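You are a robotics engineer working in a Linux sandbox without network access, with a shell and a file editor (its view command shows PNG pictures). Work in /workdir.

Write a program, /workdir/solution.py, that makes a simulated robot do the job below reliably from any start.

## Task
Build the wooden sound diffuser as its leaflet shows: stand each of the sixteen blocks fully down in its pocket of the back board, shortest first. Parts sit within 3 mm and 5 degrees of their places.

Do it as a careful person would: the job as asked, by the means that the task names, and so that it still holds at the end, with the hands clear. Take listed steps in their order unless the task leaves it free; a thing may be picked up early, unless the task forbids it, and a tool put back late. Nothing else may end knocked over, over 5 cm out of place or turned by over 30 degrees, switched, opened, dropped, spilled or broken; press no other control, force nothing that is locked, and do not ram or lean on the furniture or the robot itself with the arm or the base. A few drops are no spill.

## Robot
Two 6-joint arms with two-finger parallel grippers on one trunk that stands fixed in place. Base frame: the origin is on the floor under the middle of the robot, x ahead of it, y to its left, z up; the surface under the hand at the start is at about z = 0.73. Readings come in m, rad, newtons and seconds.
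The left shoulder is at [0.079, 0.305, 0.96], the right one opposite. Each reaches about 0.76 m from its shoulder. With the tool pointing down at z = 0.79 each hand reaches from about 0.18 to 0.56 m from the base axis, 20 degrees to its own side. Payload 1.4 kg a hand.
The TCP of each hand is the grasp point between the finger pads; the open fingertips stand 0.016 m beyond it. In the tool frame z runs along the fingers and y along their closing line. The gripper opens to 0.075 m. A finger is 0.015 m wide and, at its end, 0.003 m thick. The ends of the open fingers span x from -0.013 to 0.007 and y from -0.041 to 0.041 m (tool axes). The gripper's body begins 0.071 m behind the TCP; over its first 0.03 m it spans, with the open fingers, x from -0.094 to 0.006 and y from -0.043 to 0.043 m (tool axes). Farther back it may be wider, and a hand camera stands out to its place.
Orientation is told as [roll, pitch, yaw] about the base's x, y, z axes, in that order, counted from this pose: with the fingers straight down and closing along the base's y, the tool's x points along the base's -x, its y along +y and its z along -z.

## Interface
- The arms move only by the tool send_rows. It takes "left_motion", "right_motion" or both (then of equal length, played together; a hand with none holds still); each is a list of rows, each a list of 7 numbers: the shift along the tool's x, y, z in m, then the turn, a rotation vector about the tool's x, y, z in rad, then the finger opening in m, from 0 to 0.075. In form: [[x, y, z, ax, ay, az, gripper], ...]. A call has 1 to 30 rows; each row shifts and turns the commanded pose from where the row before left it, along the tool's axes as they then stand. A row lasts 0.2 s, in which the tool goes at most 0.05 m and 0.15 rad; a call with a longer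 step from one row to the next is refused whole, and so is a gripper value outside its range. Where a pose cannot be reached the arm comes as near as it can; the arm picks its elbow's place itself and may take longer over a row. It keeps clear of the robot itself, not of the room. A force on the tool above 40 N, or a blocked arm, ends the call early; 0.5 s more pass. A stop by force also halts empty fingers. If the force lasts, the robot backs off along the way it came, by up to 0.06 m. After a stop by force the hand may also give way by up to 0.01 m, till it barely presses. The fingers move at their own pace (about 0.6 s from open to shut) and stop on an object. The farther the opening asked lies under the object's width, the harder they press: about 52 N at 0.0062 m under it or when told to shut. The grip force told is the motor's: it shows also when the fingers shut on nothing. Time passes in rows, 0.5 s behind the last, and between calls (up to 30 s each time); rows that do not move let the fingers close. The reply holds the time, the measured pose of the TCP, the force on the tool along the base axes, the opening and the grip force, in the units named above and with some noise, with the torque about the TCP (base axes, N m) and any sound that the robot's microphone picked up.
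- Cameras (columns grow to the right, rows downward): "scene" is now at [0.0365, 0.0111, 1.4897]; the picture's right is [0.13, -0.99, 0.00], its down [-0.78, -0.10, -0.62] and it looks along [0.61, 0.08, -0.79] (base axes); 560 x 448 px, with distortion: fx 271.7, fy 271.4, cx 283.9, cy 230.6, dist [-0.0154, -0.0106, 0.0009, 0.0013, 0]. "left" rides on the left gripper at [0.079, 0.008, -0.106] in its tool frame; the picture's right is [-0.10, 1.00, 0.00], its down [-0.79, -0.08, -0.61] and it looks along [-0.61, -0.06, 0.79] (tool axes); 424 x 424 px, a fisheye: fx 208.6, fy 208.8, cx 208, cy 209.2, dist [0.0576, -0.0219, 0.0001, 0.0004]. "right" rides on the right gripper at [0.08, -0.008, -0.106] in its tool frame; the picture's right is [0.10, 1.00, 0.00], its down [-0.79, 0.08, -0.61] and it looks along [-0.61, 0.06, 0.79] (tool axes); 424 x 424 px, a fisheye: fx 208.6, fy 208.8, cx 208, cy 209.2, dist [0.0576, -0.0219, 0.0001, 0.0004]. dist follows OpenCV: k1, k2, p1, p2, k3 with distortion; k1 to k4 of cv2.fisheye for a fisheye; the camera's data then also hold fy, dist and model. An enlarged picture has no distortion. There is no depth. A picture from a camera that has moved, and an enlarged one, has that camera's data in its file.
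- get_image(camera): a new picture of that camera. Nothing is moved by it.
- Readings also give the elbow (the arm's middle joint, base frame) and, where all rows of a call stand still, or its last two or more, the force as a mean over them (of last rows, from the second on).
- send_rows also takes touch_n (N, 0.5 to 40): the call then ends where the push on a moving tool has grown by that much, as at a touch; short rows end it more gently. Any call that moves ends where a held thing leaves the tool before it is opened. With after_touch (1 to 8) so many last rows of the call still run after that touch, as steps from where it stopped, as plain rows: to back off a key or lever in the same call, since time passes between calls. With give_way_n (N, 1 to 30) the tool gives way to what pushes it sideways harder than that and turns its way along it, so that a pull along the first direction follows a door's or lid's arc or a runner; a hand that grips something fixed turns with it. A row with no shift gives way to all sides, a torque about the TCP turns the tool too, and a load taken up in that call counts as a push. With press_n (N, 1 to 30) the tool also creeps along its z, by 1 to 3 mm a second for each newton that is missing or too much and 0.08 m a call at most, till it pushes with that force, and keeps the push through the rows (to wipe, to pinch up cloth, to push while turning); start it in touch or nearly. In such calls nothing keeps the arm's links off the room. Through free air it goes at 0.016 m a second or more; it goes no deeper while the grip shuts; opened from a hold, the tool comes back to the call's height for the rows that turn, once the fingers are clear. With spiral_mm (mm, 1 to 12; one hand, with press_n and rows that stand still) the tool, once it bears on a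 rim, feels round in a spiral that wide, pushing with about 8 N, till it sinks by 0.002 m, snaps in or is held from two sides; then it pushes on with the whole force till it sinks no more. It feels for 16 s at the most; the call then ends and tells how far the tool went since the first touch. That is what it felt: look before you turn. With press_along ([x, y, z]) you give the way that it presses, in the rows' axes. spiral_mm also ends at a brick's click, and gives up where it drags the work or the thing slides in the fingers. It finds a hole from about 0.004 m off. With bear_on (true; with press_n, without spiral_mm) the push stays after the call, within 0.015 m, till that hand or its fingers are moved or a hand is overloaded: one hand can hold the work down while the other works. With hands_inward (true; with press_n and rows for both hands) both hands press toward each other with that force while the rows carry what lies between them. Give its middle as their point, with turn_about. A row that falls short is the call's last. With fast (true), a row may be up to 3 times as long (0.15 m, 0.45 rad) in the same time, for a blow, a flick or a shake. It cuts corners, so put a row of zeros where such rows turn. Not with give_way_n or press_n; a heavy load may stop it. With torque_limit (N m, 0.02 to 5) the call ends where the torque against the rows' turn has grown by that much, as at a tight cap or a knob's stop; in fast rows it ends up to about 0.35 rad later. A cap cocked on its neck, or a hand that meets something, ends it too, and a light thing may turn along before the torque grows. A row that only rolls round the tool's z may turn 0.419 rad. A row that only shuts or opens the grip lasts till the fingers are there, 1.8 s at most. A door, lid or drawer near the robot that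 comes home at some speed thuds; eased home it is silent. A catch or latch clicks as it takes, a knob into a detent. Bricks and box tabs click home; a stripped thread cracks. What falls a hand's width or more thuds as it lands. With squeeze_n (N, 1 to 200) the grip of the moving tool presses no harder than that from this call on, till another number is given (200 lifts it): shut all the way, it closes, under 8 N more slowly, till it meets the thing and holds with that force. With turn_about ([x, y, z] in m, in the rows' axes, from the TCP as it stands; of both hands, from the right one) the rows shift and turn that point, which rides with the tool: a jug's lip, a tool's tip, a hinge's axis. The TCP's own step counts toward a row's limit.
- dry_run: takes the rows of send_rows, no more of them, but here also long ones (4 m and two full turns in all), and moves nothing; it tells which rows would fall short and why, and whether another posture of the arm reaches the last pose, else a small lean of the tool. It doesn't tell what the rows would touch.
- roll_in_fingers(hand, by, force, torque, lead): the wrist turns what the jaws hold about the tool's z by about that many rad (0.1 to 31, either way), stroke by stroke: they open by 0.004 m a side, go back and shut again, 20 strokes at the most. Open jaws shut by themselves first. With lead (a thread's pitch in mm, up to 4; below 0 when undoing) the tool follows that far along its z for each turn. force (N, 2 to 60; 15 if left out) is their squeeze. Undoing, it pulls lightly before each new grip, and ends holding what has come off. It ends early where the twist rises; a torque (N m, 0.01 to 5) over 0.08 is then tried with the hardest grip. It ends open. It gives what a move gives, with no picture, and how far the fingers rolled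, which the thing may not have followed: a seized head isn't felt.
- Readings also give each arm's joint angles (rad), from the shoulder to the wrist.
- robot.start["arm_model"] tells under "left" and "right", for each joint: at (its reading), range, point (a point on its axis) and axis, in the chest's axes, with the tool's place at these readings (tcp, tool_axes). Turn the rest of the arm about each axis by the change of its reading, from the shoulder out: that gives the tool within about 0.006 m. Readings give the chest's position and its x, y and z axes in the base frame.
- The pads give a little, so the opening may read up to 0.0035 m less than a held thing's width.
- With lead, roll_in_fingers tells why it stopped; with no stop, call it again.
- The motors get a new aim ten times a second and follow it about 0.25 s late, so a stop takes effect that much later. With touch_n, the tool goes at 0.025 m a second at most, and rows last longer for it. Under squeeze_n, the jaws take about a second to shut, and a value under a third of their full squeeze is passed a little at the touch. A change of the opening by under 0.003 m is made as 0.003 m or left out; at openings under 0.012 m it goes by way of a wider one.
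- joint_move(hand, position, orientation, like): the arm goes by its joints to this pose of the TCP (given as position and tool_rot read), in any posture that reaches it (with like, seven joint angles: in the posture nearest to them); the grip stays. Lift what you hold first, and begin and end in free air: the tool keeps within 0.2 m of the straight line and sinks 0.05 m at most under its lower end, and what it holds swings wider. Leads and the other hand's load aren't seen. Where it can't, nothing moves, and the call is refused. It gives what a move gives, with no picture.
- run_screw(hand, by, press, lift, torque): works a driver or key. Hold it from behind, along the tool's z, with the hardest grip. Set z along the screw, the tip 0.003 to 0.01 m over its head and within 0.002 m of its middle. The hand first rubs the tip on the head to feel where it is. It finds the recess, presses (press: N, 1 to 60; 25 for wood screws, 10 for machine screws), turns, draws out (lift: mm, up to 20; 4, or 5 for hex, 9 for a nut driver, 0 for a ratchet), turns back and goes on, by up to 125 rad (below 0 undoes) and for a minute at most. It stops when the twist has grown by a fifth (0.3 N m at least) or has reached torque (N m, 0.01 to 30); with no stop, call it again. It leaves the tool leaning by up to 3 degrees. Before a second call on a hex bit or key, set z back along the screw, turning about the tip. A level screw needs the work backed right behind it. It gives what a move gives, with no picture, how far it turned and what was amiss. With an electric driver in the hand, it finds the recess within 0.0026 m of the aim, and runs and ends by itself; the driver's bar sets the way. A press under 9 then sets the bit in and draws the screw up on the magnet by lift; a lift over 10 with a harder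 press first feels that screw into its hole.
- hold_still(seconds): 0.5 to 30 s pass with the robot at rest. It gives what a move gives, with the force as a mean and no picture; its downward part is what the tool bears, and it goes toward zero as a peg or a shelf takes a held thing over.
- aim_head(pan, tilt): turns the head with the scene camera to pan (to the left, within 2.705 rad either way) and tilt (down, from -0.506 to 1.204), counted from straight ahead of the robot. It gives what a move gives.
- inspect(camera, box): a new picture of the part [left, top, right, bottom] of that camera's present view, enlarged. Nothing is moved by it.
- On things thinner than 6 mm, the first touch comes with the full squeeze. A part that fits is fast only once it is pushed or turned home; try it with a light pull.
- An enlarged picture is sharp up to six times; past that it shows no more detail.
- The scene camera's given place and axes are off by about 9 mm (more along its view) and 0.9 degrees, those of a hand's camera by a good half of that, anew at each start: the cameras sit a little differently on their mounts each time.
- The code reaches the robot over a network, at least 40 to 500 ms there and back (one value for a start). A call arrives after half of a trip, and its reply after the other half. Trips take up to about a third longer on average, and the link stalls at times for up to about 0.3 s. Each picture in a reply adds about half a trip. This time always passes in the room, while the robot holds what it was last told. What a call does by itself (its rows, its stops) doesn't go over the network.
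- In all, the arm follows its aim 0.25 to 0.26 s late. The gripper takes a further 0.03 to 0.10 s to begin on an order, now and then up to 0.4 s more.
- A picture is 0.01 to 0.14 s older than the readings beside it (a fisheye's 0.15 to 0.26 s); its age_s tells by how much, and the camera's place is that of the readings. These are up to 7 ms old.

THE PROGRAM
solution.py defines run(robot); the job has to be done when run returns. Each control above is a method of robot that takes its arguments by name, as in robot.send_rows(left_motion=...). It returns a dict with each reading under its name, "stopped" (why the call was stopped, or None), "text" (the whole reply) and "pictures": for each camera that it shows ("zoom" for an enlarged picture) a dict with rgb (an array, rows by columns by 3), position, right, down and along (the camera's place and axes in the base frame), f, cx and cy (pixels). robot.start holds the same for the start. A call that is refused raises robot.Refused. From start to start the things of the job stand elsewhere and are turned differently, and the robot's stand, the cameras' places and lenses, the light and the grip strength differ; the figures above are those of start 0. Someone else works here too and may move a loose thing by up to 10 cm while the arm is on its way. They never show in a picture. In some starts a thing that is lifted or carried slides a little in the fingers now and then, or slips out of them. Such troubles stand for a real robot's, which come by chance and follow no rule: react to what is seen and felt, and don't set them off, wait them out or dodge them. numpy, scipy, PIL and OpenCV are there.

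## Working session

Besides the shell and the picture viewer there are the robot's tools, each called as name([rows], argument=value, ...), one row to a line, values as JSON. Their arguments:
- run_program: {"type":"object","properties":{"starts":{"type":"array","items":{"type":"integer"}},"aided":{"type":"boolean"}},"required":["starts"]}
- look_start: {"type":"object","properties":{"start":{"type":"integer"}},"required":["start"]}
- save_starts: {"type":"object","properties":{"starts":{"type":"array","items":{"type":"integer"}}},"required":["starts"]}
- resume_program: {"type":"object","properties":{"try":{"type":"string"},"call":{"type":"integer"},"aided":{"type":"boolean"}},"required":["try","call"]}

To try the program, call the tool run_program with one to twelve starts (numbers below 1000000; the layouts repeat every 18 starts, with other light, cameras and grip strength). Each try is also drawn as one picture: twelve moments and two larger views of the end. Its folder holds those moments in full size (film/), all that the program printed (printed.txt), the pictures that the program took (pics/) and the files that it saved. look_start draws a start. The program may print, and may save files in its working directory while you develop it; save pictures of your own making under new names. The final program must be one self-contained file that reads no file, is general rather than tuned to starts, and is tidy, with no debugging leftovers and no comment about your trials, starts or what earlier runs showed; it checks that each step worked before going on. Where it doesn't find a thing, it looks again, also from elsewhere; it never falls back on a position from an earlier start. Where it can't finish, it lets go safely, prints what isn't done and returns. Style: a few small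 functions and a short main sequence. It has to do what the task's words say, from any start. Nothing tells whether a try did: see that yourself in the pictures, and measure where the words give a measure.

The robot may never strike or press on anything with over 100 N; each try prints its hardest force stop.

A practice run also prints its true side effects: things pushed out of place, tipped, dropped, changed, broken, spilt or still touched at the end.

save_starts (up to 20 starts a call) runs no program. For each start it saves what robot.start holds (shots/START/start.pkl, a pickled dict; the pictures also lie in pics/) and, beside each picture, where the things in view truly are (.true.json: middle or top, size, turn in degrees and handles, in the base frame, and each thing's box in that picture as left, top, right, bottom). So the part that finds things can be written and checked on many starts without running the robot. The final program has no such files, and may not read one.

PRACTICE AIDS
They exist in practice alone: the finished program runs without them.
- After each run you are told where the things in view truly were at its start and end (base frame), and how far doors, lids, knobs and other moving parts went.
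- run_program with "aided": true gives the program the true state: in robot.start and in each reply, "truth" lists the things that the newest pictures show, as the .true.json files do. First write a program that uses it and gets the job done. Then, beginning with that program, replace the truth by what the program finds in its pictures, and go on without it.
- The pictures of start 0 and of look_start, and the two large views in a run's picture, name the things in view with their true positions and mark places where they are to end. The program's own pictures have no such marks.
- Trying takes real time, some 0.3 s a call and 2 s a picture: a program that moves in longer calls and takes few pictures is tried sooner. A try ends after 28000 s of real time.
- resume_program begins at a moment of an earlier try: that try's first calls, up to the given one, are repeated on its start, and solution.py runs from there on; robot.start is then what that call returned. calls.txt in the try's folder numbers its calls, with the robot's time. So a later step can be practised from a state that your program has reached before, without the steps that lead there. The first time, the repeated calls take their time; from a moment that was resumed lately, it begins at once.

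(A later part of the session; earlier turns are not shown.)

```bash
cd /workdir; cat src/c_things.py src/d_world.py
```

```text
# ---------------------------------------------------------------- board and leaflet in pictures

WOOD = np.array((140, 115, 76))
SHEET = frame(turn=(0, -np.pi / 3, 0))
SHEET_HALF = np.array((0.15, 0.212, 0.002))
MAP_MIDDLE, MAP_PITCH = np.array((0.066, -0.126, 0)), 0.0206
INKS = np.array([(0, 0.1, 0.55), (0.5, 0.25, 0.1), (-0.6, -0.15, 0), (0.1, -0.2, -0.65)])


def tints(rgb):
    """How red, how yellow and how light each colour is."""
    r, g, b = np.moveaxis(np.log(rgb + 8), -1, 0)
    return r - g, g - b, (r + g + b) / 3


def balance(view, board):
    """The gains that give the board's border its usual colour."""
    border = apply(board, pieces(square(0, 0.096), 12).mean(1))
    return WOOD / np.median(view.colours(border[view.shows(border)]), axis=0)


def find_board(view, near, spread, yaws):
    """The board's pose in the picture, or None."""
    xs, ys = (np.arange(-spread, spread, 0.009) + middle for middle in near)
    slack = (0.01, 0.01, 0.02, 0.03, 0.03, 0.1)
    pose, score = view.locate(RIM_EDGES, placings(xs, ys, RIM, yaws), slack, 0.01, RIM_SIGNS)
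    return pose if score > 0.7 else None


def find_leaflet(view, board):
    """The leaflet that leans behind the board, as a thin box, or None."""
    rim = square((1, 0, 0), 1) * SHEET_HALF
    cells = [square(MAP_MIDDLE + centre * MAP_PITCH / PITCH, MAP_PITCH / 2) for centre in POCKETS]
    edges = apply(SHEET, np.concatenate([pieces(rim, 16), *cells]))
    poses = placings(board[0, 3] + np.arange(0.12, 0.36, 0.008), board[1, 3] + np.arange(-0.2, 0.2, 0.008),
                     TABLE, np.arange(-0.3, 0.3, 0.04))
    pose, score = view.locate(edges, poses, (0.01, 0.01, 0.005, 1e-5, 0.01, 0.15), 0.008)
    return Box(pose @ SHEET @ frame((SHEET_HALF[0], 0, 0)), SHEET_HALF) if score > 0.5 else None


def read_map(view, leaflet, boxes):
    """The kind of block for each pocket, as the leaflet's view from above shows it, or None."""
    spots = POCKETS[:, None] * MAP_PITCH / PITCH + grid(*[np.linspace(-0.006, 0.006, 4)] * 2, [0])
    spots = apply(leaflet.pose, spots + MAP_MIDDLE - (SHEET_HALF[0], 0, 0))
    shown = view.shows(spots, grown(boxes, 0.002))
    seen = shown.any(1)
    if seen.sum() < 15:
        return None
    cells = (np.array(tints(view.colours(spots))) * shown).sum(2).T / np.maximum(shown.sum(1), 1)[:, None]
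    cost = norm((cells - cells[seen].mean(0))[:, None] - INKS, axis=2) * seen[:, None]
    kinds = linear_sum_assignment(cost.repeat(4, axis=1))[1] // 4
    return list(kinds) if (cost[range(16), kinds] <= cost.min(1)).all() else None


# ---------------------------------------------------------------- blocks in pictures

Block = namedtuple("Block", "pose half kind")
Sighting = namedtuple("Sighting", "block score shown edges")
DOUBTFUL, LIKELY, SURE = 0.42, 0.67, 0.8  # scores of a sighting
BLOCK_PIECES, BLOCK_SIDES = pieces(CUBE_EDGES, 4), np.repeat(CUBE_EDGES.mean(1), 4, axis=0)
BLOCK_SKIN = np.concatenate([np.roll(grid((-1, 1), (-0.6, 0, 0.6), (-0.6, 0, 0.6)), i, 1) for i in range(3)])
BLOCK_SHELL = np.array([point for point in grid(*[np.linspace(-1, 1, 7)] * 3) if abs(point).max() == 1])
UPRIGHT = yawed(np.radians(np.arange(0, 90, 10)))
LYING = yawed(np.radians(np.arange(0, 180, 10))) @ frame(turn=(np.pi / 2, 0, 0))
TUMBLED = np.concatenate([yawed(yaw) @ frame(turn=(tilt, 0, 0)) @ yawed(np.arange(7) * np.pi / 14)
                          for tilt in np.linspace(0, np.pi / 2, 8)
                          for yaw in np.linspace(0, 2 * np.pi, int(28 * np.sin(tilt)) + 1, endpoint=False)])


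def make_block(kind, pose):
    return Block(pose, np.array((WIDTH, WIDTH, HEIGHTS[kind])) / 2, kind)


def on_table(block):
    """The block laid flat on the table, on the face that is lowest now."""
    up = block.pose[:3, :3] @ np.eye(3)[abs(block.pose[2, :3]).argmax()]
    pose = frame(turn=Rotation.align_vectors([(0, 0, np.sign(up[2]))], [up])[0].as_rotvec()) @ block.pose
    pose[:3, 3] = *block.pose[:2, 3], TABLE + abs(pose[2, :3]) @ block.half
    return block._replace(pose=pose)


def apart(block, other):
    """How far the corners of a block are from those of another."""
    return norm(apply(other.pose - block.pose, CORNERS * block.half), axis=1).max()


def is_flat(block, within=0.001):
    return apart(block, on_table(block)) < within


def coloured(rgb, kind):
    red, yellow, light = tints(rgb)
    return [(abs(red - 0.14) < 0.2) & (abs(yellow - 0.34) < 0.3) & (light > 3.4),
            (red > 0.3) & (yellow > 0.25) & (yellow + 0.7 * light > 3.3),
            red < -0.1,
            (red > 0.55 * yellow) & (yellow < 0.65) & (light < 4.7)][kind]


def outline(view, block, boxes):
    """The pieces of a block's chamfered edges that should be in view."""
    beyond = (BLOCK_SIDES * apply(inv(block.pose), view.pose[:3, 3]) - block.half) * abs(BLOCK_SIDES)
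    faces = beyond > 0
    insets = np.where(faces.sum(1, keepdims=True) == 2, 0.5, faces == (beyond.sum(1, keepdims=True) > -CHAMFER))
    edges = (BLOCK_PIECES * block.half - CHAMFER * (insets * BLOCK_SIDES)[:, None])[faces.any(1)]
    return edges[view.shows(apply(block.pose, edges), boxes).all(1)]


def refit(view, block, boxes, slack=None):
    """The block as the picture shows it, how well it agrees and how much of it is in view. A flat one stays flat."""
    flat, up = is_flat(block), abs(block.pose[2, :3]) > 0.9
    if slack is None:
        slack = np.r_[0.005 * ~up, 0.15 * up] + 1e-5 if flat else np.repeat((0.005, 0.1), 3)
    for span in (0.005, 0.002):
        pose, agree = view.fit(outline(view, block, boxes), block.pose, slack, span)
        block = block._replace(pose=pose)
    top = apply(pose, BLOCK_SKIN[np.trunc(BLOCK_SKIN) @ pose[2, :3] > 0.57] * block.half)
    shown = view.shows(top, boxes)
    colour = coloured(view.colours(top[shown]), block.kind).sum() / max(shown.sum(), 1)
    edges = agree.sum() / (len(agree) + 3)
    score = edges * np.clip(colour / 0.75, 0.65, 1)  # glare can wash the colour out
    return Sighting(on_table(block) if flat else block, score, min(len(agree) / 32, shown.mean()), edges)


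def score_of(sighting):
    return sighting.score


def refit_widely(view, block, boxes):
    """The same for a block that may be a finger's width from where it was thought to be."""
    steps = np.linspace(-0.012, 0.012, 9)
    stances = yawed(np.linspace(-0.2, 0.2, 5)) @ frame(-block.pose[:3, 3]) @ block.pose
    poses = ranked(view, block.kind, block.pose[:3, 3] + grid(steps, steps, [0]), stances, [], 0.002)
    return max((refit(view, block._replace(pose=pose), boxes) for pose in poses[:6]), key=score_of)


def ranked(view, kind, spots, stances, boxes, blur):
    """All poses of a block at these spots, the likeliest first."""
    poses, half = (frame(spots)[:, None] @ stances).reshape(-1, 4, 4), make_block(kind, None).half
    if not len(poses):
        return poses
    eyes = ((view.pose[:3, 3] - poses[:, None, :3, 3]) @ poses[:, :3, :3])
    facing = (CUBE_EDGES.mean(1) * eyes > half).any(-1).repeat(2, axis=1)
    return poses[np.argsort(-view.scan(pieces(CUBE_EDGES, 2) * half, poses, blur, facing, boxes))]


def convincing(sighting, boxes, overlap):
    body = apply(sighting.block.pose, BLOCK_SHELL * (sighting.block.half - overlap))
    return sighting.score > LIKELY and sighting.shown > 0.55 and not any(inside(body, box).any() for box in boxes)


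def search_flat(view, kind, stances, area, boxes):
    """What looks like blocks of a kind that rest flat on the table, the best first."""
    rise = abs(stances[0, 2, :3]) @ make_block(kind, None).half
    spots = grid(np.arange(*area[0], 0.003), np.arange(*area[1], 0.003), [TABLE + rise])
    probes = spots[:, None] + grid((-0.01, 0.01), (-0.01, 0.01), [rise])
    right = coloured(view.colours(probes), kind)
    spots, probes, right = (array[right.any(1)] for array in (spots, probes, right))
    shown = view.shows(probes, boxes)
    keep = (right & shown).any(1) & (right | ~shown).all(1)
    for box in grown(boxes, 0.012):
        keep &= ~inside(spots - (0, 0, rise - 0.014), box)
    poses, found = ranked(view, kind, spots[keep], stances, boxes, 0.0015), []
    for _ in range(14):
        if len(poses):
            others = boxes + [sighting.block for sighting in found]
            sighting = refit(view, make_block(kind, poses[0]), others)
            good = convincing(sighting, others, 0.002)
            found += [sighting] * bool(good)
            poses = poses[norm(poses[:, :2, 3] - poses[0, :2, 3], axis=1) > (0.03 if good else 0.008)]
    return sorted(found, key=score_of, reverse=True)


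def settle(view, block, boxes, relief):
    """Slides a tumbled block along the line of sight till it rests on something, and fits it there."""
    ray = block.pose[:3, 3] - view.pose[:3, 3]
    poses = frame(np.outer(np.linspace(0.06, -0.06, 61), ray)) @ block.pose
    sunk = shortfall(apply(poses, BLOCK_SHELL * (block.half - 0.002)), relief)
    block = block._replace(pose=poses[np.maximum(sunk, -0.002).argmin()])
    free = refit(view, block, boxes, np.repeat((0.001, 0.1), 3))
    flat = refit(view, on_table(free.block), boxes)
    return flat if is_flat(free.block, 0.008) and flat.score > free.score - 0.1 else free


def search_tumbled(view, kind, spot, boxes, relief):
    """The best fits of a block in any pose near a spot."""
    steps = np.linspace(-0.018, 0.018, 9)
    spots = spot + grid(steps, steps, [0]) @ view.pose[:3, :3].T
    poses = ranked(view, kind, spots[coloured(view.colours(spots), kind)], TUMBLED, [], 0.002)
    fits = sorted((refit(view, make_block(kind, pose), boxes) for pose in poses[:30]), key=score_of)
    return [settle(view, fit.block, boxes, relief) for fit in fits[-4:]]


def suspects(view, kind, area, boxes, relief, weight):
    """Spots at which a kind's colour shows and no known thing does, the strongest first."""
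    sign, scale = view.blank(np.float32(coloured(view.rgb, kind)), boxes) * weight, view.scale((0.42, 0, TABLE))
    spots = grid(np.arange(*area[0], 0.004), np.arange(*area[1], 0.004), [0.02])
    spots[:, 2] += cv2.blur(relief, (15, 15))[cell_of(spots)]
    strength = view.sample(cv2.GaussianBlur(sign, (0, 0), 0.014 * scale), view.pixels(spots))
    strength *= view.shows(spots, [ROBOT_PLATE])
    for _ in range(8):
        if strength.max() > 0.12:
            spot = spots[strength.argmax()]
            strength[norm(view.pixels(spots) - view.pixels(spot), axis=1) < 0.03 * view.scale(spot)] = 0
            yield spot


# ---------------------------------------------------------------- what is known of the table

MARGINS = np.array((0.002, 0.004, 0.006, 0.008, 0.012, 0.016))
FITTINGS = [Box(frame((x, y, TABLE - RIM)), np.array((0.022, 0.022, 0.01)))
            for x, y in grid((-0.113, 0.095), (-0.095, 0.095))]
FITTINGS.append(Box(frame((-0.112, 0, TABLE - RIM)), np.array((0.01, BOARD_HALF, 0.016))))
SEATED_SLACK = (0.001, 0.001, 0.002, 0.01, 0.01, 0.02)


def hull(spots):
    """A map of the cells that lie between these spots."""
    return cv2.fillConvexPoly(np.zeros(MAP_SHAPE, np.uint8), cv2.convexHull(np.c_[cell_of(np.array(spots))[::-1]]), 1)


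def clutter_heights(view, world):
    """A height map of the strange things around the kit, from how far their shapes reach up in the picture."""
    red, yellow, light = (tint - usual for tint, usual in zip(tints(view.rgb), tints(WOOD)))
    odd = ((yellow < -0.17 - 0.25 * np.maximum(light, 0)) | (red - 0.55 * yellow > 0.25)).astype(np.uint8)
    scale = view.scale(world.board[:3, 3])
    odd = cv2.morphologyEx(odd, cv2.MORPH_CLOSE, disc(0.004 * scale))
    small = view.blank(cv2.morphologyEx(odd, cv2.MORPH_TOPHAT, disc(0.035 * scale)), grown(world.boxes(), 0.004))
    small = cv2.dilate(cv2.erode(small, disc(0.004 * scale)), disc(0.007 * scale))
    cells = grid(*(MAP_CORNER[i] + CELL * np.arange(MAP_SHAPE[i]) for i in range(2)), [TABLE])
    heights, gaps = np.zeros(len(cells), np.float32), np.zeros(len(cells))
    for rise in np.arange(0, 0.14, 0.005):
        pixels = view.pixels(cells + (0, 0, rise))
        filled = (view.sample(small, pixels) > 0) | (view.sample(odd, pixels) * heights > 0.03)
        gaps += 0.005 * ~filled
        heights[filled & (gaps < 0.036)] = rise
    kit = hull([block.pose[:2, 3] for block in world.loose] + [world.board[:2, 3], (0.1, -0.3), (0.1, 0.3)])
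    return TABLE + heights.reshape(MAP_SHAPE) * (cv2.dilate(kit, disc(0.035 / CELL)) == 0)


class World:
    """The board, the leaflet and the blocks, in a frame in which the board lies level."""

    def __init__(self, board, leaflet):
        self.board, self.leaflet = board, leaflet
        self.slab = Box(board @ frame((0, 0, -0.0145)), np.array((BOARD_HALF, BOARD_HALF, 0.014)))
        self.loose, self.lost, self.seated, self.trusted, self.pattern = [], [], {}, set(), None
        self.area = board[:2, 3, None] + (-0.4, 0.4)  # where blocks are sought
        self.field, self.sought = None, None  # where blocks may be set down; what was last sought in vain
        self.before, self.earlier = None, []  # the head's last picture with all blocks accounted for, and these
        self.wide, self.change = None, None  # the head's newest picture, and where it differs from that one
        self.counted = False  # whether all blocks were accounted for once
        self.ground = stamp(np.full(MAP_SHAPE, TABLE, np.float32),
                            [self.slab, leaflet] + [Box(board @ box.pose, box.half) for box in FITTINGS])
        self.ground[cell_of(apply(board, POCKETS[:, None] + grid(*[np.linspace(-0.02, 0.02, 31)] * 2, [0])))] \
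            = RIM - POCKET_DEPTH

    def blocks(self, but=None):
        return [block for block in [*self.seated.values(), *self.loose] if block is not but]

    def boxes(self, but=None):
        return [self.slab, self.leaflet, ROBOT_PLATE] + self.blocks(but)

    def point(self, offset):
        return self.board[:3, 3] + offset

    def forget(self, block):
        self.loose = [other for other in self.loose if other is not block]

    def lose(self, block):
        dbg("LOST", NAMES[block.kind], block.pose[:3, 3])  #DBG
        self.forget(block)
        self.lost.append(block)

    def mistrust(self):
        """Has the blocks that are due sought anew, whether the picture has changed or not."""
        for block in [block for block in self.loose if block.kind == self.due()]:
            self.lose(block)
        self.counted, self.sought = False, None

    def compare(self, wide):
        self.before = self.before or wide
        self.wide, self.change = wide, wide.change(self.before)

    def changed(self, block):
        """Whether the head's picture has changed at a block's place, or can't tell."""
        skin = apply(block.pose, BLOCK_SKIN * block.half)
        skin = skin[self.wide.shows(skin, self.boxes(block)[1:])]
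        return len(skin) < 20 or self.wide.sample(self.change, self.wide.pixels(skin)).mean() > 0.2

    def believes(self, sighting):
        """A find counts where such a block stood or the picture has changed, unless three there have proved false."""
        def count_near(blocks):
            return sum(b.kind == block.kind and norm((b.pose - block.pose)[:3, 3]) < 0.02 for b in blocks)

        block = sighting.block
        return (convincing(sighting, self.blocks(), 0.004) and count_near(self.lost) < 3
                and (count_near(self.earlier) or self.changed(block) or is_flat(block) and not self.counted))

    def lacking(self):
        """How many blocks of each kind are not accounted for."""
        return {kind: count for kind in (3, 2, 1, 0) if (count := 4 - sum(b.kind == kind for b in self.blocks())) > 0}

    def vacant(self, kind):
        return [pocket for pocket in range(16) if self.pattern[pocket] == kind and pocket not in self.seated]

    def due(self):
        return min(kind for kind in range(4) if self.vacant(kind))

    def seat(self, pocket):
        """The block that belongs in a pocket, as it stands there."""
        kind = self.pattern[pocket]
        return make_block(kind, self.board @ frame(POCKETS[pocket] + (0, 0, HEIGHTS[kind] / 2 - POCKET_DEPTH)))

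    def relief(self, but=None):
        return stamp(self.ground.copy(), self.blocks(but))

    def terrain(self, but=None):
        """Height maps of all that stands on the table, widened by each of the margins."""
        relief = self.relief(but)
        return np.array([cv2.dilate(relief, disc(margin / CELL + 0.5)) for margin in MARGINS])

    def landmarks(self, view, hiding):
        """The known edges that should be in view, and their signs."""
        rims = apply(self.board, RIM_EDGES)
        shown = view.shows(rims, self.boxes()[1:] + hiding).all(1)
        edges = np.concatenate([rims[shown]] + [apply(block.pose, outline(view, block, self.boxes(block) + hiding))
                                                for block in self.blocks()])
        return edges, np.r_[RIM_SIGNS[shown], np.zeros(len(edges) - shown.sum())]

    def refind(self, view, block, hiding):
        """A loose block as a picture shows it."""
        boxes = self.boxes(block) + hiding
        again = refit(view, block, boxes)
        if again.score < LIKELY and (wider := refit_widely(view, block, boxes)).score > LIKELY:
            again = wider
        return again if is_flat(block) else settle(view, again.block, boxes, self.relief(block))

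    def follow(self, view, blocks, hiding, within=0):
        """Fits those of these blocks anew that are in view and off by so much. Gives the ones that seem to be gone."""
        gone = []
        for block in [block for block in blocks if len(outline(view, block, self.boxes(block) + hiding)) >= 18]:
            again = self.refind(view, block, hiding)
            if again.shown > 0.55 and again.score < DOUBTFUL:
                dbg("doubt", NAMES[block.kind], block.pose[:3, 3], "%.2f %.2f" % again[1:3])  #DBG
                gone.append(block)
            elif again.shown > 0.55 and apart(again.block, block) > within:
                self.forget(block)
                self.loose.append(again.block)
        return gone

    def verdict(self, view, pocket, hiding):
        """1 if the picture shows the right block fully down in a pocket, -1 if it shows that it isn't, else 0."""
        seat = self.seated[pocket]
        seen = refit(view, seat, self.boxes(seat) + hiding, SEATED_SLACK)
        tops = [apply(block.pose, block.half * (0, 0, 1)) for block in (seat, seen.block)]
        shift = norm(view.pixels(tops[0]) - view.pixels(tops[1])) / view.scale(tops[0])
        _LAST.setdefault("review", []).append("%d:%.2f/%.2f/%.1f" % (pocket, seen.edges, seen.shown, shift * 1e3))  #DBG
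        least, most = (0.4, 0.0045) if pocket in self.trusted else (0.55, 0.003)
        if seen.shown < 0.4:
            return 0
        return 1 if seen.edges > 0.65 and shift < 0.0025 else -1 if seen.edges < least or shift > most else 0

    def suspects(self, view, kind, area, hiding):
        weight = self.change if view is self.wide else 1
        return suspects(view, kind, area, self.boxes()[1:] + hiding, self.relief(), weight)

    def admit(self, block):
        """Takes in a block that was found, as loose unless it stands in a pocket of its kind."""
        dbg("FOUND", NAMES[block.kind], block.pose[:3, 3], block.pose[2, :3])  #DBG
        for pocket in self.vacant(block.kind):
            if norm((block.pose - self.seat(pocket).pose)[:3, 3]) < 0.004 and abs(block.pose[2, 2]) > 0.999:
                self.seated[pocket] = self.seat(pocket)
                return
        self.loose.append(block)
```

```bash
cd /workdir; cat src/e_arm.py src/f_plan.py
```

```text
# ---------------------------------------------------------------- the arms

LINKS = np.array([(0, 0, 0), (0.02, 0, 0), (0, 0, 0.264), (0.245, 0, 0.06), (0, 0, -0.074), (0, 0, 0)])
AXES = np.eye(3)[[2, 1, 1, 1, 0, 2]]
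TOOL = frame((-0.044, 0, -0.1663)) @ DOWN
LIMITS = np.array([(-1.7, -1.53, -0.95, -3.1, -1.53, -2.05), (1.7, 2.05, 1.48, -0.035, 1.53, 2.05)])
FRICTION = np.array((0.008, 0.017, 0.014, 0.010, 0.009, 0.010))
WRIST_LEAD = np.array((0, 0, 0, 0.55, 0.55, 0.55))
APPROACH, SHOULDER = np.array((0, 0, 0, -1, 1, 1)), np.eye(6)[1]
FINGER = np.array([(0.016, -0.009, 0.003), (0.002, -0.018, 0.005), (-0.016, -0.033, 0.010),
                   (-0.030, -0.053, 0.018), (-0.045, -0.080, 0.032), (-0.070, -0.097, 0.036)])  # z, back, thickness
FINGER_LINES = np.array([[(6, 0, 15.5), (-4.5, 0, 15.5)], [(-4.5, 0, 15.5), (-16, 0, 3.5)],
                         [(-16, 0, 3.5), (-23, 0, -6)], [(7, 6.3, -7), (7, 2.6, 13.5)],
                         [(7, 11, -21), (7, 6.3, -7)]]) / 1000
PALM = Box(frame((-0.044, 0, -0.085)), np.array((0.052, 0.045, 0.025)))


def pointing(point, yaw, lean):
    """A tool pose that points down, leaning forward by so many degrees."""
    return frame(point, (0, 0, np.radians(yaw))) @ frame(turn=(0, -np.radians(lean), 0)) @ DOWN


@functools.lru_cache(64)
def hand_points(gap):
    """Points all over the fingers, the palm and the camera, in the tool's frame."""
    z = np.r_[np.arange(0.016, -0.03, -0.005), np.arange(-0.034, -0.071, -0.009)]
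    back, thick = (np.interp(-z, -FINGER[:, 0], FINGER[:, i]) for i in (1, 2))
    fingers = [np.c_[0.0075 + share * (back - 0.0075), side * (gap / 2 + face * thick), z]
               for side, face, share in grid((-1, 1), (0, 1), np.linspace(0, 1, 5))]
    palm = apply(PALM.pose, grid(np.linspace(-1, 1, 6), np.linspace(-1, 1, 5), (-1, 1)) * PALM.half)
    camera = grid(np.linspace(0.072, 0.106, 3), np.linspace(-0.024, 0.024, 4), (-0.109, -0.141))
    stalk = grid((0.02, 0.037, 0.055), (-0.015, 0.015), [-0.12])
    return np.concatenate([*fingers, palm, camera, stalk])


def hand_boxes(pose, gap):
    """Boxes that hold the fingers and the palm: what hides the table from the hand's camera."""
    boxes = [Box(frame(((back + 0.008) / 2, side * (gap + thick) / 2, (front + z) / 2)),
                 np.array((0.008 - back, thick + 0.001, front - z)) / 2)
             for (front, _, _), (z, back, thick) in zip(FINGER, FINGER[1:]) for side in (-1, 1)]
    return [Box(pose @ box.pose, box.half) for box in boxes + [PALM]]


class Arm(Camera):
    """One arm. Its joints' offsets are learnt from pictures and their friction from readings."""

    def __init__(self, robot, name):
        super().__init__(robot, name)
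        self.side = 1 if name == "left" else -1
        self.root = np.array((0.06, 0.3 * self.side, 0.96))
        self.home = pointing((0.27, 0.45, 1.0), 20, 0) if name == "left" else pointing((0.25, -0.52, 1.0), -30, 0)
        self.errors, self.doubt = np.zeros(9), np.diag(np.r_[[0.025] * 6, [0.015] * 3] ** 2)
        self.bias, self.friction = np.zeros(6), FRICTION
        self.read(robot.start)
        self.aims, self.adrift, self.opening, self.held = self.angles, False, 0.075, None
        self.mount = inv(self.pose) @ View(self.lens).pose
        self.failures = []  # tool poses at which something went wrong

    def forward(self, angles):
        pose = frame(self.root)
        for i in range(6):
            pose = pose @ frame(LINKS[i], np.multiply.outer(angles[..., i], AXES[i]))
        return pose @ TOOL

    def inverse(self, poses, least_elbow=-np.pi):
        wrist = poses @ inv(TOOL)
        x, y, z = np.moveaxis(wrist[..., :3, 3] - self.root, -1, 0)
        swing = np.arctan2(y, x)
        turn = yawed(-swing) @ wrist
        pitch = np.arctan2(turn[..., 0, 2], turn[..., 2, 2])
        out, up = np.hypot(x, y) - 0.02 + 0.074 * np.sin(pitch), z + 0.074 * np.cos(pitch)
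        upper, fore = norm(LINKS[2]), norm(LINKS[3])
        kink = np.arctan2(LINKS[3, 0], LINKS[3, 2])
        bend = np.arccos(np.clip((out ** 2 + up ** 2 - upper ** 2 - fore ** 2) / (2 * upper * fore), -1, 1))
        bend = np.maximum(bend, least_elbow + kink)
        shoulder = np.arctan2(out, up) - np.arctan2(fore * np.sin(bend), upper + fore * np.cos(bend))
        elbow = bend - kink
        return np.stack([swing, shoulder, elbow, pitch - shoulder - elbow,
                         -np.arcsin(turn[..., 1, 2].clip(-1, 1)), np.arctan2(turn[..., 1, 0], turn[..., 1, 1])], -1)

    def pose_at(self, angles):
        """Where the tool truly is at these readings."""
        return frame(self.errors[6:]) @ self.forward(angles + self.errors[:6])

    def angles_for(self, poses, least_elbow=-np.pi):
        return self.inverse(frame(-self.errors[6:]) @ poses, least_elbow + self.errors[2]) - self.errors[:6]

    @property
    def pose(self):
        return self.pose_at(self.angles)

    @property
    def eye(self):
        return self.pose @ self.mount

    def rates(self, point):
        """How a point that rides with the tool shifts and turns as each joint turns."""
        moves = self.pose_at(self.angles + 1e-5 * np.eye(6)) @ inv(self.pose)
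        return np.array([np.r_[apply(move, point) - point, twist(move)[3:]] for move in moves]).T / 1e-5

    def learn(self, pose):
        """Takes in where a picture has shown the tool to be."""
        self.doubt += np.diag(np.r_[[0.004] * 6, [0.0005] * 3] ** 2)
        for _ in range(2):
            rates = np.c_[self.rates(self.pose[:3, 3]), np.eye(6, 3)]
            miss = np.r_[(pose - self.pose)[:3, 3], twist(pose @ inv(self.pose))[3:]]
            noise = np.diag(np.repeat((1e-4, 5e-4), 3) ** 2)
            gain = self.doubt @ rates.T @ inv(rates @ self.doubt @ rates.T + noise)
            self.errors += gain @ miss
        self.doubt -= gain @ rates @ self.doubt

    def read(self, reply):
        turn = Rotation.from_euler("xyz", reply[self.name + "_tool_rot"]).as_rotvec()
        self.angles = self.inverse(frame(reply[self.name + "_position"], turn) @ DOWN)
        self.gap, self.joints = reply[self.name + "_finger_gap"], reply[self.name + "_joint angles"]
        _T[0], self.reply = reply["time"], reply  #DBG

    def rows(self, aims):
        """Rows that take the commanded pose through these joint angles."""
        rows, start = [], self.forward(self.aims)
        for goal in self.forward(np.array(aims)):
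            step = twist(inv(start) @ goal)
            for left in range(int(max(norm(step[:3]) / 0.049, norm(step[3:]) / 0.148)) + 1, 0, -1):
                step = twist(inv(start) @ goal) / left
                start = start @ frame(step[:3], step[3:])
                rows.append([*map(float, step), float(self.opening)])
        return rows

    def send(self, aims):
        rows, self.aims = self.rows(aims), aims[-1]
        dropped = spill(self, rows)  #DBG
        for first in range(0, len(rows), 30):
            reply = self.robot.send_rows(**{self.name + "_motion": rows[first:first + 30]})
            self.read(reply)
            if "short" in reply["text"]: dbg("SHORT", [l for l in reply["text"].splitlines() if "short" in l][0][:200])  #DBG
            self.adrift |= "out of reach" in reply["text"]
            if reply["stopped"]:
                self.halt(reply["stopped"])
        if dropped: raise Mishap("test drop")  #DBG

    def halt(self, reason):
        self.aims = self.angles + self.bias
        self.reset()
        raise Mishap(reason)

    def reset(self):
        """Makes the commanded pose known again after a call that ended early or fell short."""
        self.adrift, pose = False, self.forward(self.aims)
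        turn = Rotation.from_matrix((pose @ DOWN)[:3, :3]).as_euler("xyz")
        before = self.pose  #DBG
        self.read(self.robot.joint_move(hand=self.name, position=pose[:3, 3].tolist(), orientation=turn.tolist(),
                                        like=[float(angle) for angle in self.joints]))
        dbg("RESET", deg(twist(inv(before) @ self.pose)).round(1))  #DBG

    def drive(self, path, rest):
        """Goes through joint angles, a row for each, leading each joint by what its friction holds it back."""
        moves = np.diff([self.angles, *path], axis=0)
        senses = np.sign(moves) * (abs(moves) > 1e-4)
        aims = path + self.bias + self.friction * senses + WRIST_LEAD * np.r_[moves[1:], np.zeros((1, 6))]
        self.send([*aims] + [aims[-1]] * rest)
        if VERBOSE: dbg("drive", self.name, len(aims), "err mm", (self.pose - self.pose_at(path[-1]))[:3, 3] * 1e3, "mrad", (self.angles - path[-1]) * 1e3, "sense", senses[-1], "lag", (aims[-1] - self.angles) * 1e3)  #DBG
        return senses[-1], path[-1] - self.angles

    def follow(self, corners, speed, rest=2):
        """Goes through these joint angles at an even speed."""
        corners = np.array([self.angles, *corners])
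        poses = self.forward(corners)
        steps = np.array([twist(step) for step in inv(poses[:-1]) @ poses[1:]])
        way = np.r_[0, np.cumsum(np.maximum(norm(steps[:, :3], axis=1), 0.3 * norm(steps[:, 3:], axis=1)) + 1e-9)]
        marks = np.r_[min(way[-1] / 9, 0.001), np.linspace(0, way[-1], int(way[-1] / (0.2 * speed)) + 2)[1:]]
        senses, miss = self.drive(np.array([np.interp(marks, way, joint) for joint in corners.T]).T, rest)
        if rest and abs(miss).max() > 0.04: dbg("MISS", miss)  #DBG
        if rest and abs(miss).max() > 0.12:
            self.halt("the arm does not get where it was sent")
        if rest and abs(miss).max() < 0.025:
            lesson = 0.2 * miss.clip(-0.006, 0.006) * abs(senses)
            self.bias += lesson
            self.friction = np.clip(self.friction + senses * lesson, FRICTION / 2, FRICTION * 1.7)

    def holds(self):
        return bool(self.held) and WIDTH - 0.003 < self.gap < 2 * abs(self.held.pose[1, :3]) @ self.held.half + 0.002

    def reach(self, poses):
        return np.clip(self.angles_for(poses, LIMITS[0, 2] + 0.02), LIMITS[0] + 0.02, LIMITS[1] - 0.02)

    def slide(self, pose, speed, rest=2):
        """Goes to a pose along a straight line."""
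        start, shares = self.pose, np.linspace(0, 1, 7)[1:, None]
        step = twist(inv(start) @ pose) * shares
        self.follow(self.reach(start @ frame(step[:, :3], step[:, 3:])), speed, rest)

    def trim(self, miss, within):
        """Clears a miss in x, y and yaw by the wrist alone. Joints stick, so each try backs off and comes again."""
        aims = self.angles + self.bias
        aims += (self.aims - aims) * (0.5, 1, 0.5, 0, 0, 0) + self.friction * APPROACH
        stroke = APPROACH * (2 * FRICTION + 0.013)
        for attempt in range(8):
            error, point = miss()
            if VERBOSE: dbg("trim miss", error * 1e3)  #DBG
            if norm(error * (1, 1, 0.03)) < within * (1 + attempt / 5):
                break
            turns = np.linalg.solve(self.rates(point)[[0, 1, 5], 3:], error).clip(-0.06, 0.06)
            aims[3:] += turns * (1 if attempt < 2 else 0.7)
            self.send([aims + share * stroke for share in (-1, -1, -1, 0.45, -0.3, -0.3, -0.3)])
        dbg("trim", attempt, miss()[0] * 1e3)  #DBG
        if norm(miss()[0] * (1, 1, 0.03)) > 0.006:
            self.halt("the hand can't be lined up")

    def grip(self, opening):
        self.opening = opening
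        self.drive([self.angles], 4)

    def boxes(self, held=True):
        """The hand and what it holds."""
        load = [Box(self.pose @ self.held.pose, self.held.half + 0.002)] if self.held and held else []
        return hand_boxes(self.pose, self.gap) + load


# ---------------------------------------------------------------- planning

Move = namedtuple("Move", "cost arm block grasp width goal pocket")
TURNS = frame(turn=Rotation.create_group("O").as_rotvec())
SAME_STANCE = TURNS[abs(TURNS[:, 2, 2]) > 0.9]
LEANS = np.radians([-50, -45, -40, -35, -25, -15, -5, 3, 10, 15, 20, 25, 30, 35, 40, 45, 50, 55])
FINGERS = hand_points(WIDTH)[:, 2] > -0.059
DIAGONAL, COMFORT = 0.055, 4.2


def grasps(block, width):
    """Tool poses at which the fingers hold a block from above, by two faces or two edges, and a cost for each."""
    poses, costs = [], []
    turns = TURNS if width == WIDTH else yawed(np.pi / 4) @ SAME_STANCE
    for turn in turns[(block.pose @ turns)[:, 2, 2] > 0.55]:
        half = abs(turn[:3, :3].T) @ block.half
        shifts = (0.02 - half[0], 0, half[0] - 0.02) if half[0] > half[1] + 0.001 else [0]
        for lean, depth, shift in grid(LEANS, (0.014, 0.024) if abs(2 * half[1] - width) < 0.002 else (), shifts):
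            pad = half[2] - depth + 0.008 * (np.cos(lean) + abs(np.sin(lean)))
            poses.append(turn @ frame((shift, 0, pad), (0, -lean, 0)) @ DOWN @ frame((0, 0, -0.008)))
            costs.append(3 * (lean - 0.2) ** 2 + 0.004 / depth + 10 * abs(shift) + 2 * (width != WIDTH))
    poses = np.reshape(poses, (-1, 4, 4))
    clear = ~inside(apply(poses, hand_points(width)[~FINGERS]), Box(np.eye(4), block.half + 0.008)).any(1)
    return poses[clear], np.array(costs)[clear]


def spare(angles):
    """How far the joints are from their limits."""
    return np.minimum(angles - LIMITS[0], LIMITS[1] - angles).min(-1)


def body_shortfall(arm, angles):
    """How far the hand would have to rise to be clear of the robot's plate and shoulder, as read and in truth."""
    poses = arm.forward(np.array([angles, angles + arm.errors[:6]]))
    x, y, z = np.moveaxis(apply(poses, hand_points(DIAGONAL)), -1, 0)
    plate = x < PLATE_EDGE + np.where(z > PLATE_UNDERSIDE, 0.004, -0.02)
    return (np.where(np.hypot(x - arm.root[0], y - arm.root[1]) < 0.06, 1.0, PLATE_TOP * plate) - z).max((0, -1))


def backed(poses, rise):
    """Where the hand comes down from: higher up in the plane of its fingers, and clear of the robot's plate."""
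    way = np.multiply.outer(np.clip(15 * (0.22 - poses[..., 0, 3]), 0, 0.6), (1, 0, 0)) + (0, 0, 1)
    way -= (way * poses[..., :3, 1]).sum(-1, keepdims=True) * poses[..., :3, 1]
    return frame(rise * way / way[..., 2:]) @ poses


def room(poses, terrain, width, part=slice(None)):
    """The widest margin that the hand, or a part of it, keeps from everything with its fingers opened by as much."""
    margins, free = np.zeros(len(poses)), np.arange(len(poses))
    for margin, heights in zip(MARGINS, terrain):
        hand = hand_points(min(width + 2 * margin, 0.075))[part]
        free = free[shortfall(apply(poses[free], hand), heights) < -0.002 - margin / 8]
        margins[free] = margin
    return margins


def blind(arm, poses):
    """Whether the robot's plate hides each pose's place from the hand's camera on the way down."""
    eyes, spots = (backed(poses, 0.035) @ arm.mount)[:, :3, 3], poses[:, :3, 3]
    share = np.clip((eyes[:, 2] - PLATE_TOP) / (eyes[:, 2] - spots[:, 2]), 0, 1)
    return eyes[:, 0] + share * (spots[:, 0] - eyes[:, 0]) < PLATE_EDGE + 0.005


def effort(arm, poses, terrain, width, rise=0.07):
    """A cost for coming down to each pose from so high; endless where the arm can't."""
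    costs = np.full(len(poses), np.inf)
    able = np.nonzero(poses[:, 2, 2] < -0.5)[0]
    if len(able):
        angles = arm.angles_for(np.array([backed(poses[able], share * rise) for share in (0, 0.4, 1)]))
        slack = spare(angles).min(0)
        near = (slack > 0.04) & (poses[able, 0, 3] < 0.34)
        if near.any():
            slack[near] *= body_shortfall(arm, angles[:, near]).max(0) < 0
        able, slack = able[slack > 0.04], slack[slack > 0.04]
    if len(able):
        with np.errstate(divide="ignore"):
            costs[able] = (0.008 / room(poses[able], terrain, width)) ** 2 + 0.03 / slack + 6 * blind(arm, poses[able])
    for failure in arm.failures:
        costs += 1.5 * (norm((poses - failure)[:, :3] * (1, 1, 1, 15), axis=(1, 2)) < 0.4)
    return costs


def easiest(arm, block, holds, width, taking, goal, terrain):
    """The best of these holds for bringing a block to a goal, any way round."""
    ends = goal @ SAME_STANCE
    poses = (ends[:, None] @ holds).reshape(-1, 4, 4)
    costs = effort(arm, poses, terrain, width, max(0.07, 0.02 + HEIGHTS[block.kind])).reshape(len(ends), -1) + taking
    end, hold = np.unravel_index(costs.argmin(), costs.shape)
    return Move(costs.min(), arm, block, holds[hold], width, ends[end], None)


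def moves(arms, world, block, goals, width=WIDTH):
    """For each goal the easiest way to bring the block there with one grip."""
    best = [Move(np.inf, None, block, None, width, goal, None) for goal in goals]
    terrain, (holds, base) = world.terrain(block), grasps(block, width)
    for arm in arms:
        taking = base + effort(arm, block.pose @ holds, terrain, width)
        able = np.isfinite(taking)
        for i, goal in enumerate(goals if able.any() else ()):
            if taking.min() < best[i].cost:
                move = easiest(arm, block, holds[able], width, taking[able], goal, terrain)
                best[i] = move if move.cost < best[i].cost else best[i]
    return best


def placements(arms, world, blocks):
    """A move into a pocket for each of these blocks of one kind, with the pockets shared out for the best."""
    others = stamp(world.ground.copy(), [b for b in world.loose if all(b is not block for block in blocks)])
    pockets = [pocket for pocket in world.vacant(blocks[0].kind)
               if shortfall(apply(world.board, POCKETS[pocket] + BLOCK_SHELL * (0.021, 0.021, 0)), others) < 0.002]
    table = [moves(arms, world, block, [world.seat(pocket).pose for pocket in pockets]) for block in blocks]
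    costs = np.array([[min(move.cost, 99) for move in row] for row in table])
    return [table[i][j]._replace(pocket=pockets[j]) for i, j in zip(*linear_sum_assignment(costs))]


def free_places(world, block, stances):
    """Poses in which a block could be set down on the table, at the most open spots."""
    empty = np.uint8(world.relief(block) < TABLE + 0.003)
    clearance = CELL * cv2.distanceTransform(empty, cv2.DIST_L2, 5) * world.field
    rule_out(clearance, block.pose, 0.025)
    places = []
    while len(places) < 10 and clearance.max() > norm((stances[0, :2, :3] * block.half).sum(1)) + 0.006:
        spot = frame((*MAP_CORNER + CELL * np.array(np.unravel_index(clearance.argmax(), MAP_SHAPE)), 0))
        rule_out(clearance, spot, 0.05)
        places.append([on_table(block._replace(pose=spot @ stance)).pose for stance in stances])
    return places


def relays(arms, world, block, stances, width=WIDTH):
    """For each free spot the easiest way to set the block down there, the best first."""
    goals = [pose for place in free_places(world, block, stances) for pose in place]
    options = moves(arms, world, block, goals, width)
    spots = [options[first:first + len(stances)] for first in range(0, len(options), len(stances))]
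    return sorted((move for move in (min(spot, key=cost_of) for spot in spots) if move.arm), key=cost_of)


def cost_of(move):
    return move.cost


def imagined(world, move):
    """The world as it would be after a block was set down."""
    after = copy.copy(world)
    after.forget(move.block)
    after.loose.append(move.block._replace(pose=move.goal))
    return after


def set_aside(arms, world, block):
    """Ways to stand a block on a free spot, or else to lay it down where it can be stood up afterward."""
    options = relays(arms, world, block, UPRIGHT[::3])
    if not options or options[0].cost > COMFORT:
        options = sorted(options + relays(arms, world, block, UPRIGHT[::3], DIAGONAL), key=cost_of)
    if options:
        return options
    for move in relays(arms, world, block, LYING[::3]):
        after = imagined(world, move)
        upright = [on_table(block._replace(pose=frame(move.goal[:3, 3]) @ stance)).pose for stance in UPRIGHT[::3]]
        standing = min(map(cost_of, moves(arms, after, after.loose[-1], upright)))
        options.append(move._replace(cost=move.cost + min(standing, 20)))
    return sorted(options, key=cost_of)


def nearest_rest(arm, world):
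    """The handiest way to set down the block that a hand holds, upright if possible."""
    block, terrain = arm.held._replace(pose=arm.pose @ arm.held.pose), world.terrain()
    places = free_places(world, block, UPRIGHT[::3]) + free_places(world, block, LYING[::3])
    move = min((easiest(arm, block, inv(arm.held.pose)[None], round(arm.gap, 3),
                        5 * norm((goal - block.pose)[:2, 3]) - 4 * abs(goal[2, 2]), goal, terrain)
                for place in places for goal in place), key=cost_of, default=None)
    if move is None or move.cost == np.inf:
        raise Mishap("there is no free place for the block")
    return move


def in_the_way(arms, world, block):
    """What the best grip on a block costs, with the clearing of its way, and the loose blocks to be cleared."""
    bare, others = copy.copy(world), [other for other in world.loose if other is not block]
    bare.loose, best = [], (np.inf, [])
    maps = [stamp(np.zeros(MAP_SHAPE), grown([other], MARGINS[3])) for other in others]
    for width in (WIDTH, DIAGONAL):
        holds, costs = grasps(block, width)
        costs += np.min([effort(arm, block.pose @ holds, bare.terrain(), width) for arm in arms], axis=0)
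        points = apply(block.pose @ holds, hand_points(width + 2 * MARGINS[3]))
        met = np.reshape([shortfall(points, heights) > 0 for heights in maps], (len(maps), len(holds)))
        costs += 2.5 * met.sum(0)
        if costs.min(initial=np.inf) < best[0]:
            best = costs.min(), list(itertools.compress(others, met[:, costs.argmin()]))
    return best


def detours(arms, world, due):
    """Ways to set a due block or one that is in the way down elsewhere, costed with what is left to do then."""
    queue = list(due)
    for rank, block in enumerate(queue):
        options, is_due = set_aside(arms, world, block), rank < len(due)
        if is_due or not options or options[0].cost > COMFORT:
            queue += [other for other in in_the_way(arms, world, block)[1] if all(other is not b for b in queue)]
        for move in options if is_due else options[:4]:
            after = imagined(world, move)
            left = [other for other in after.loose if other.kind == due[0].kind]
            later = min(map(cost_of, placements(arms, after, left)), default=np.inf)
            if later > COMFORT:
                later = min(later, (12 if is_due else 3) + min(in_the_way(arms, after, other)[0] for other in left))
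            yield move._replace(cost=move.cost + later)


def next_move(arms, world, patience):
    """Fallen blocks go back to the table, then the shortest go in, by a detour if need be. None if nothing can go."""
    for block in sorted((block for block in world.loose if not is_flat(block)), key=lambda block: -block.pose[2, 3]):
        for move in set_aside(arms, world, block):
            return move
    due = [block for block in world.loose if block.kind == world.due()]
    options = [move for move in placements(arms, world, due) if move.arm] if due else []
    if not options or patience and min(map(cost_of, options)) > COMFORT:
        options += detours(arms, world, due)
    return min(options, key=cost_of, default=None)
```

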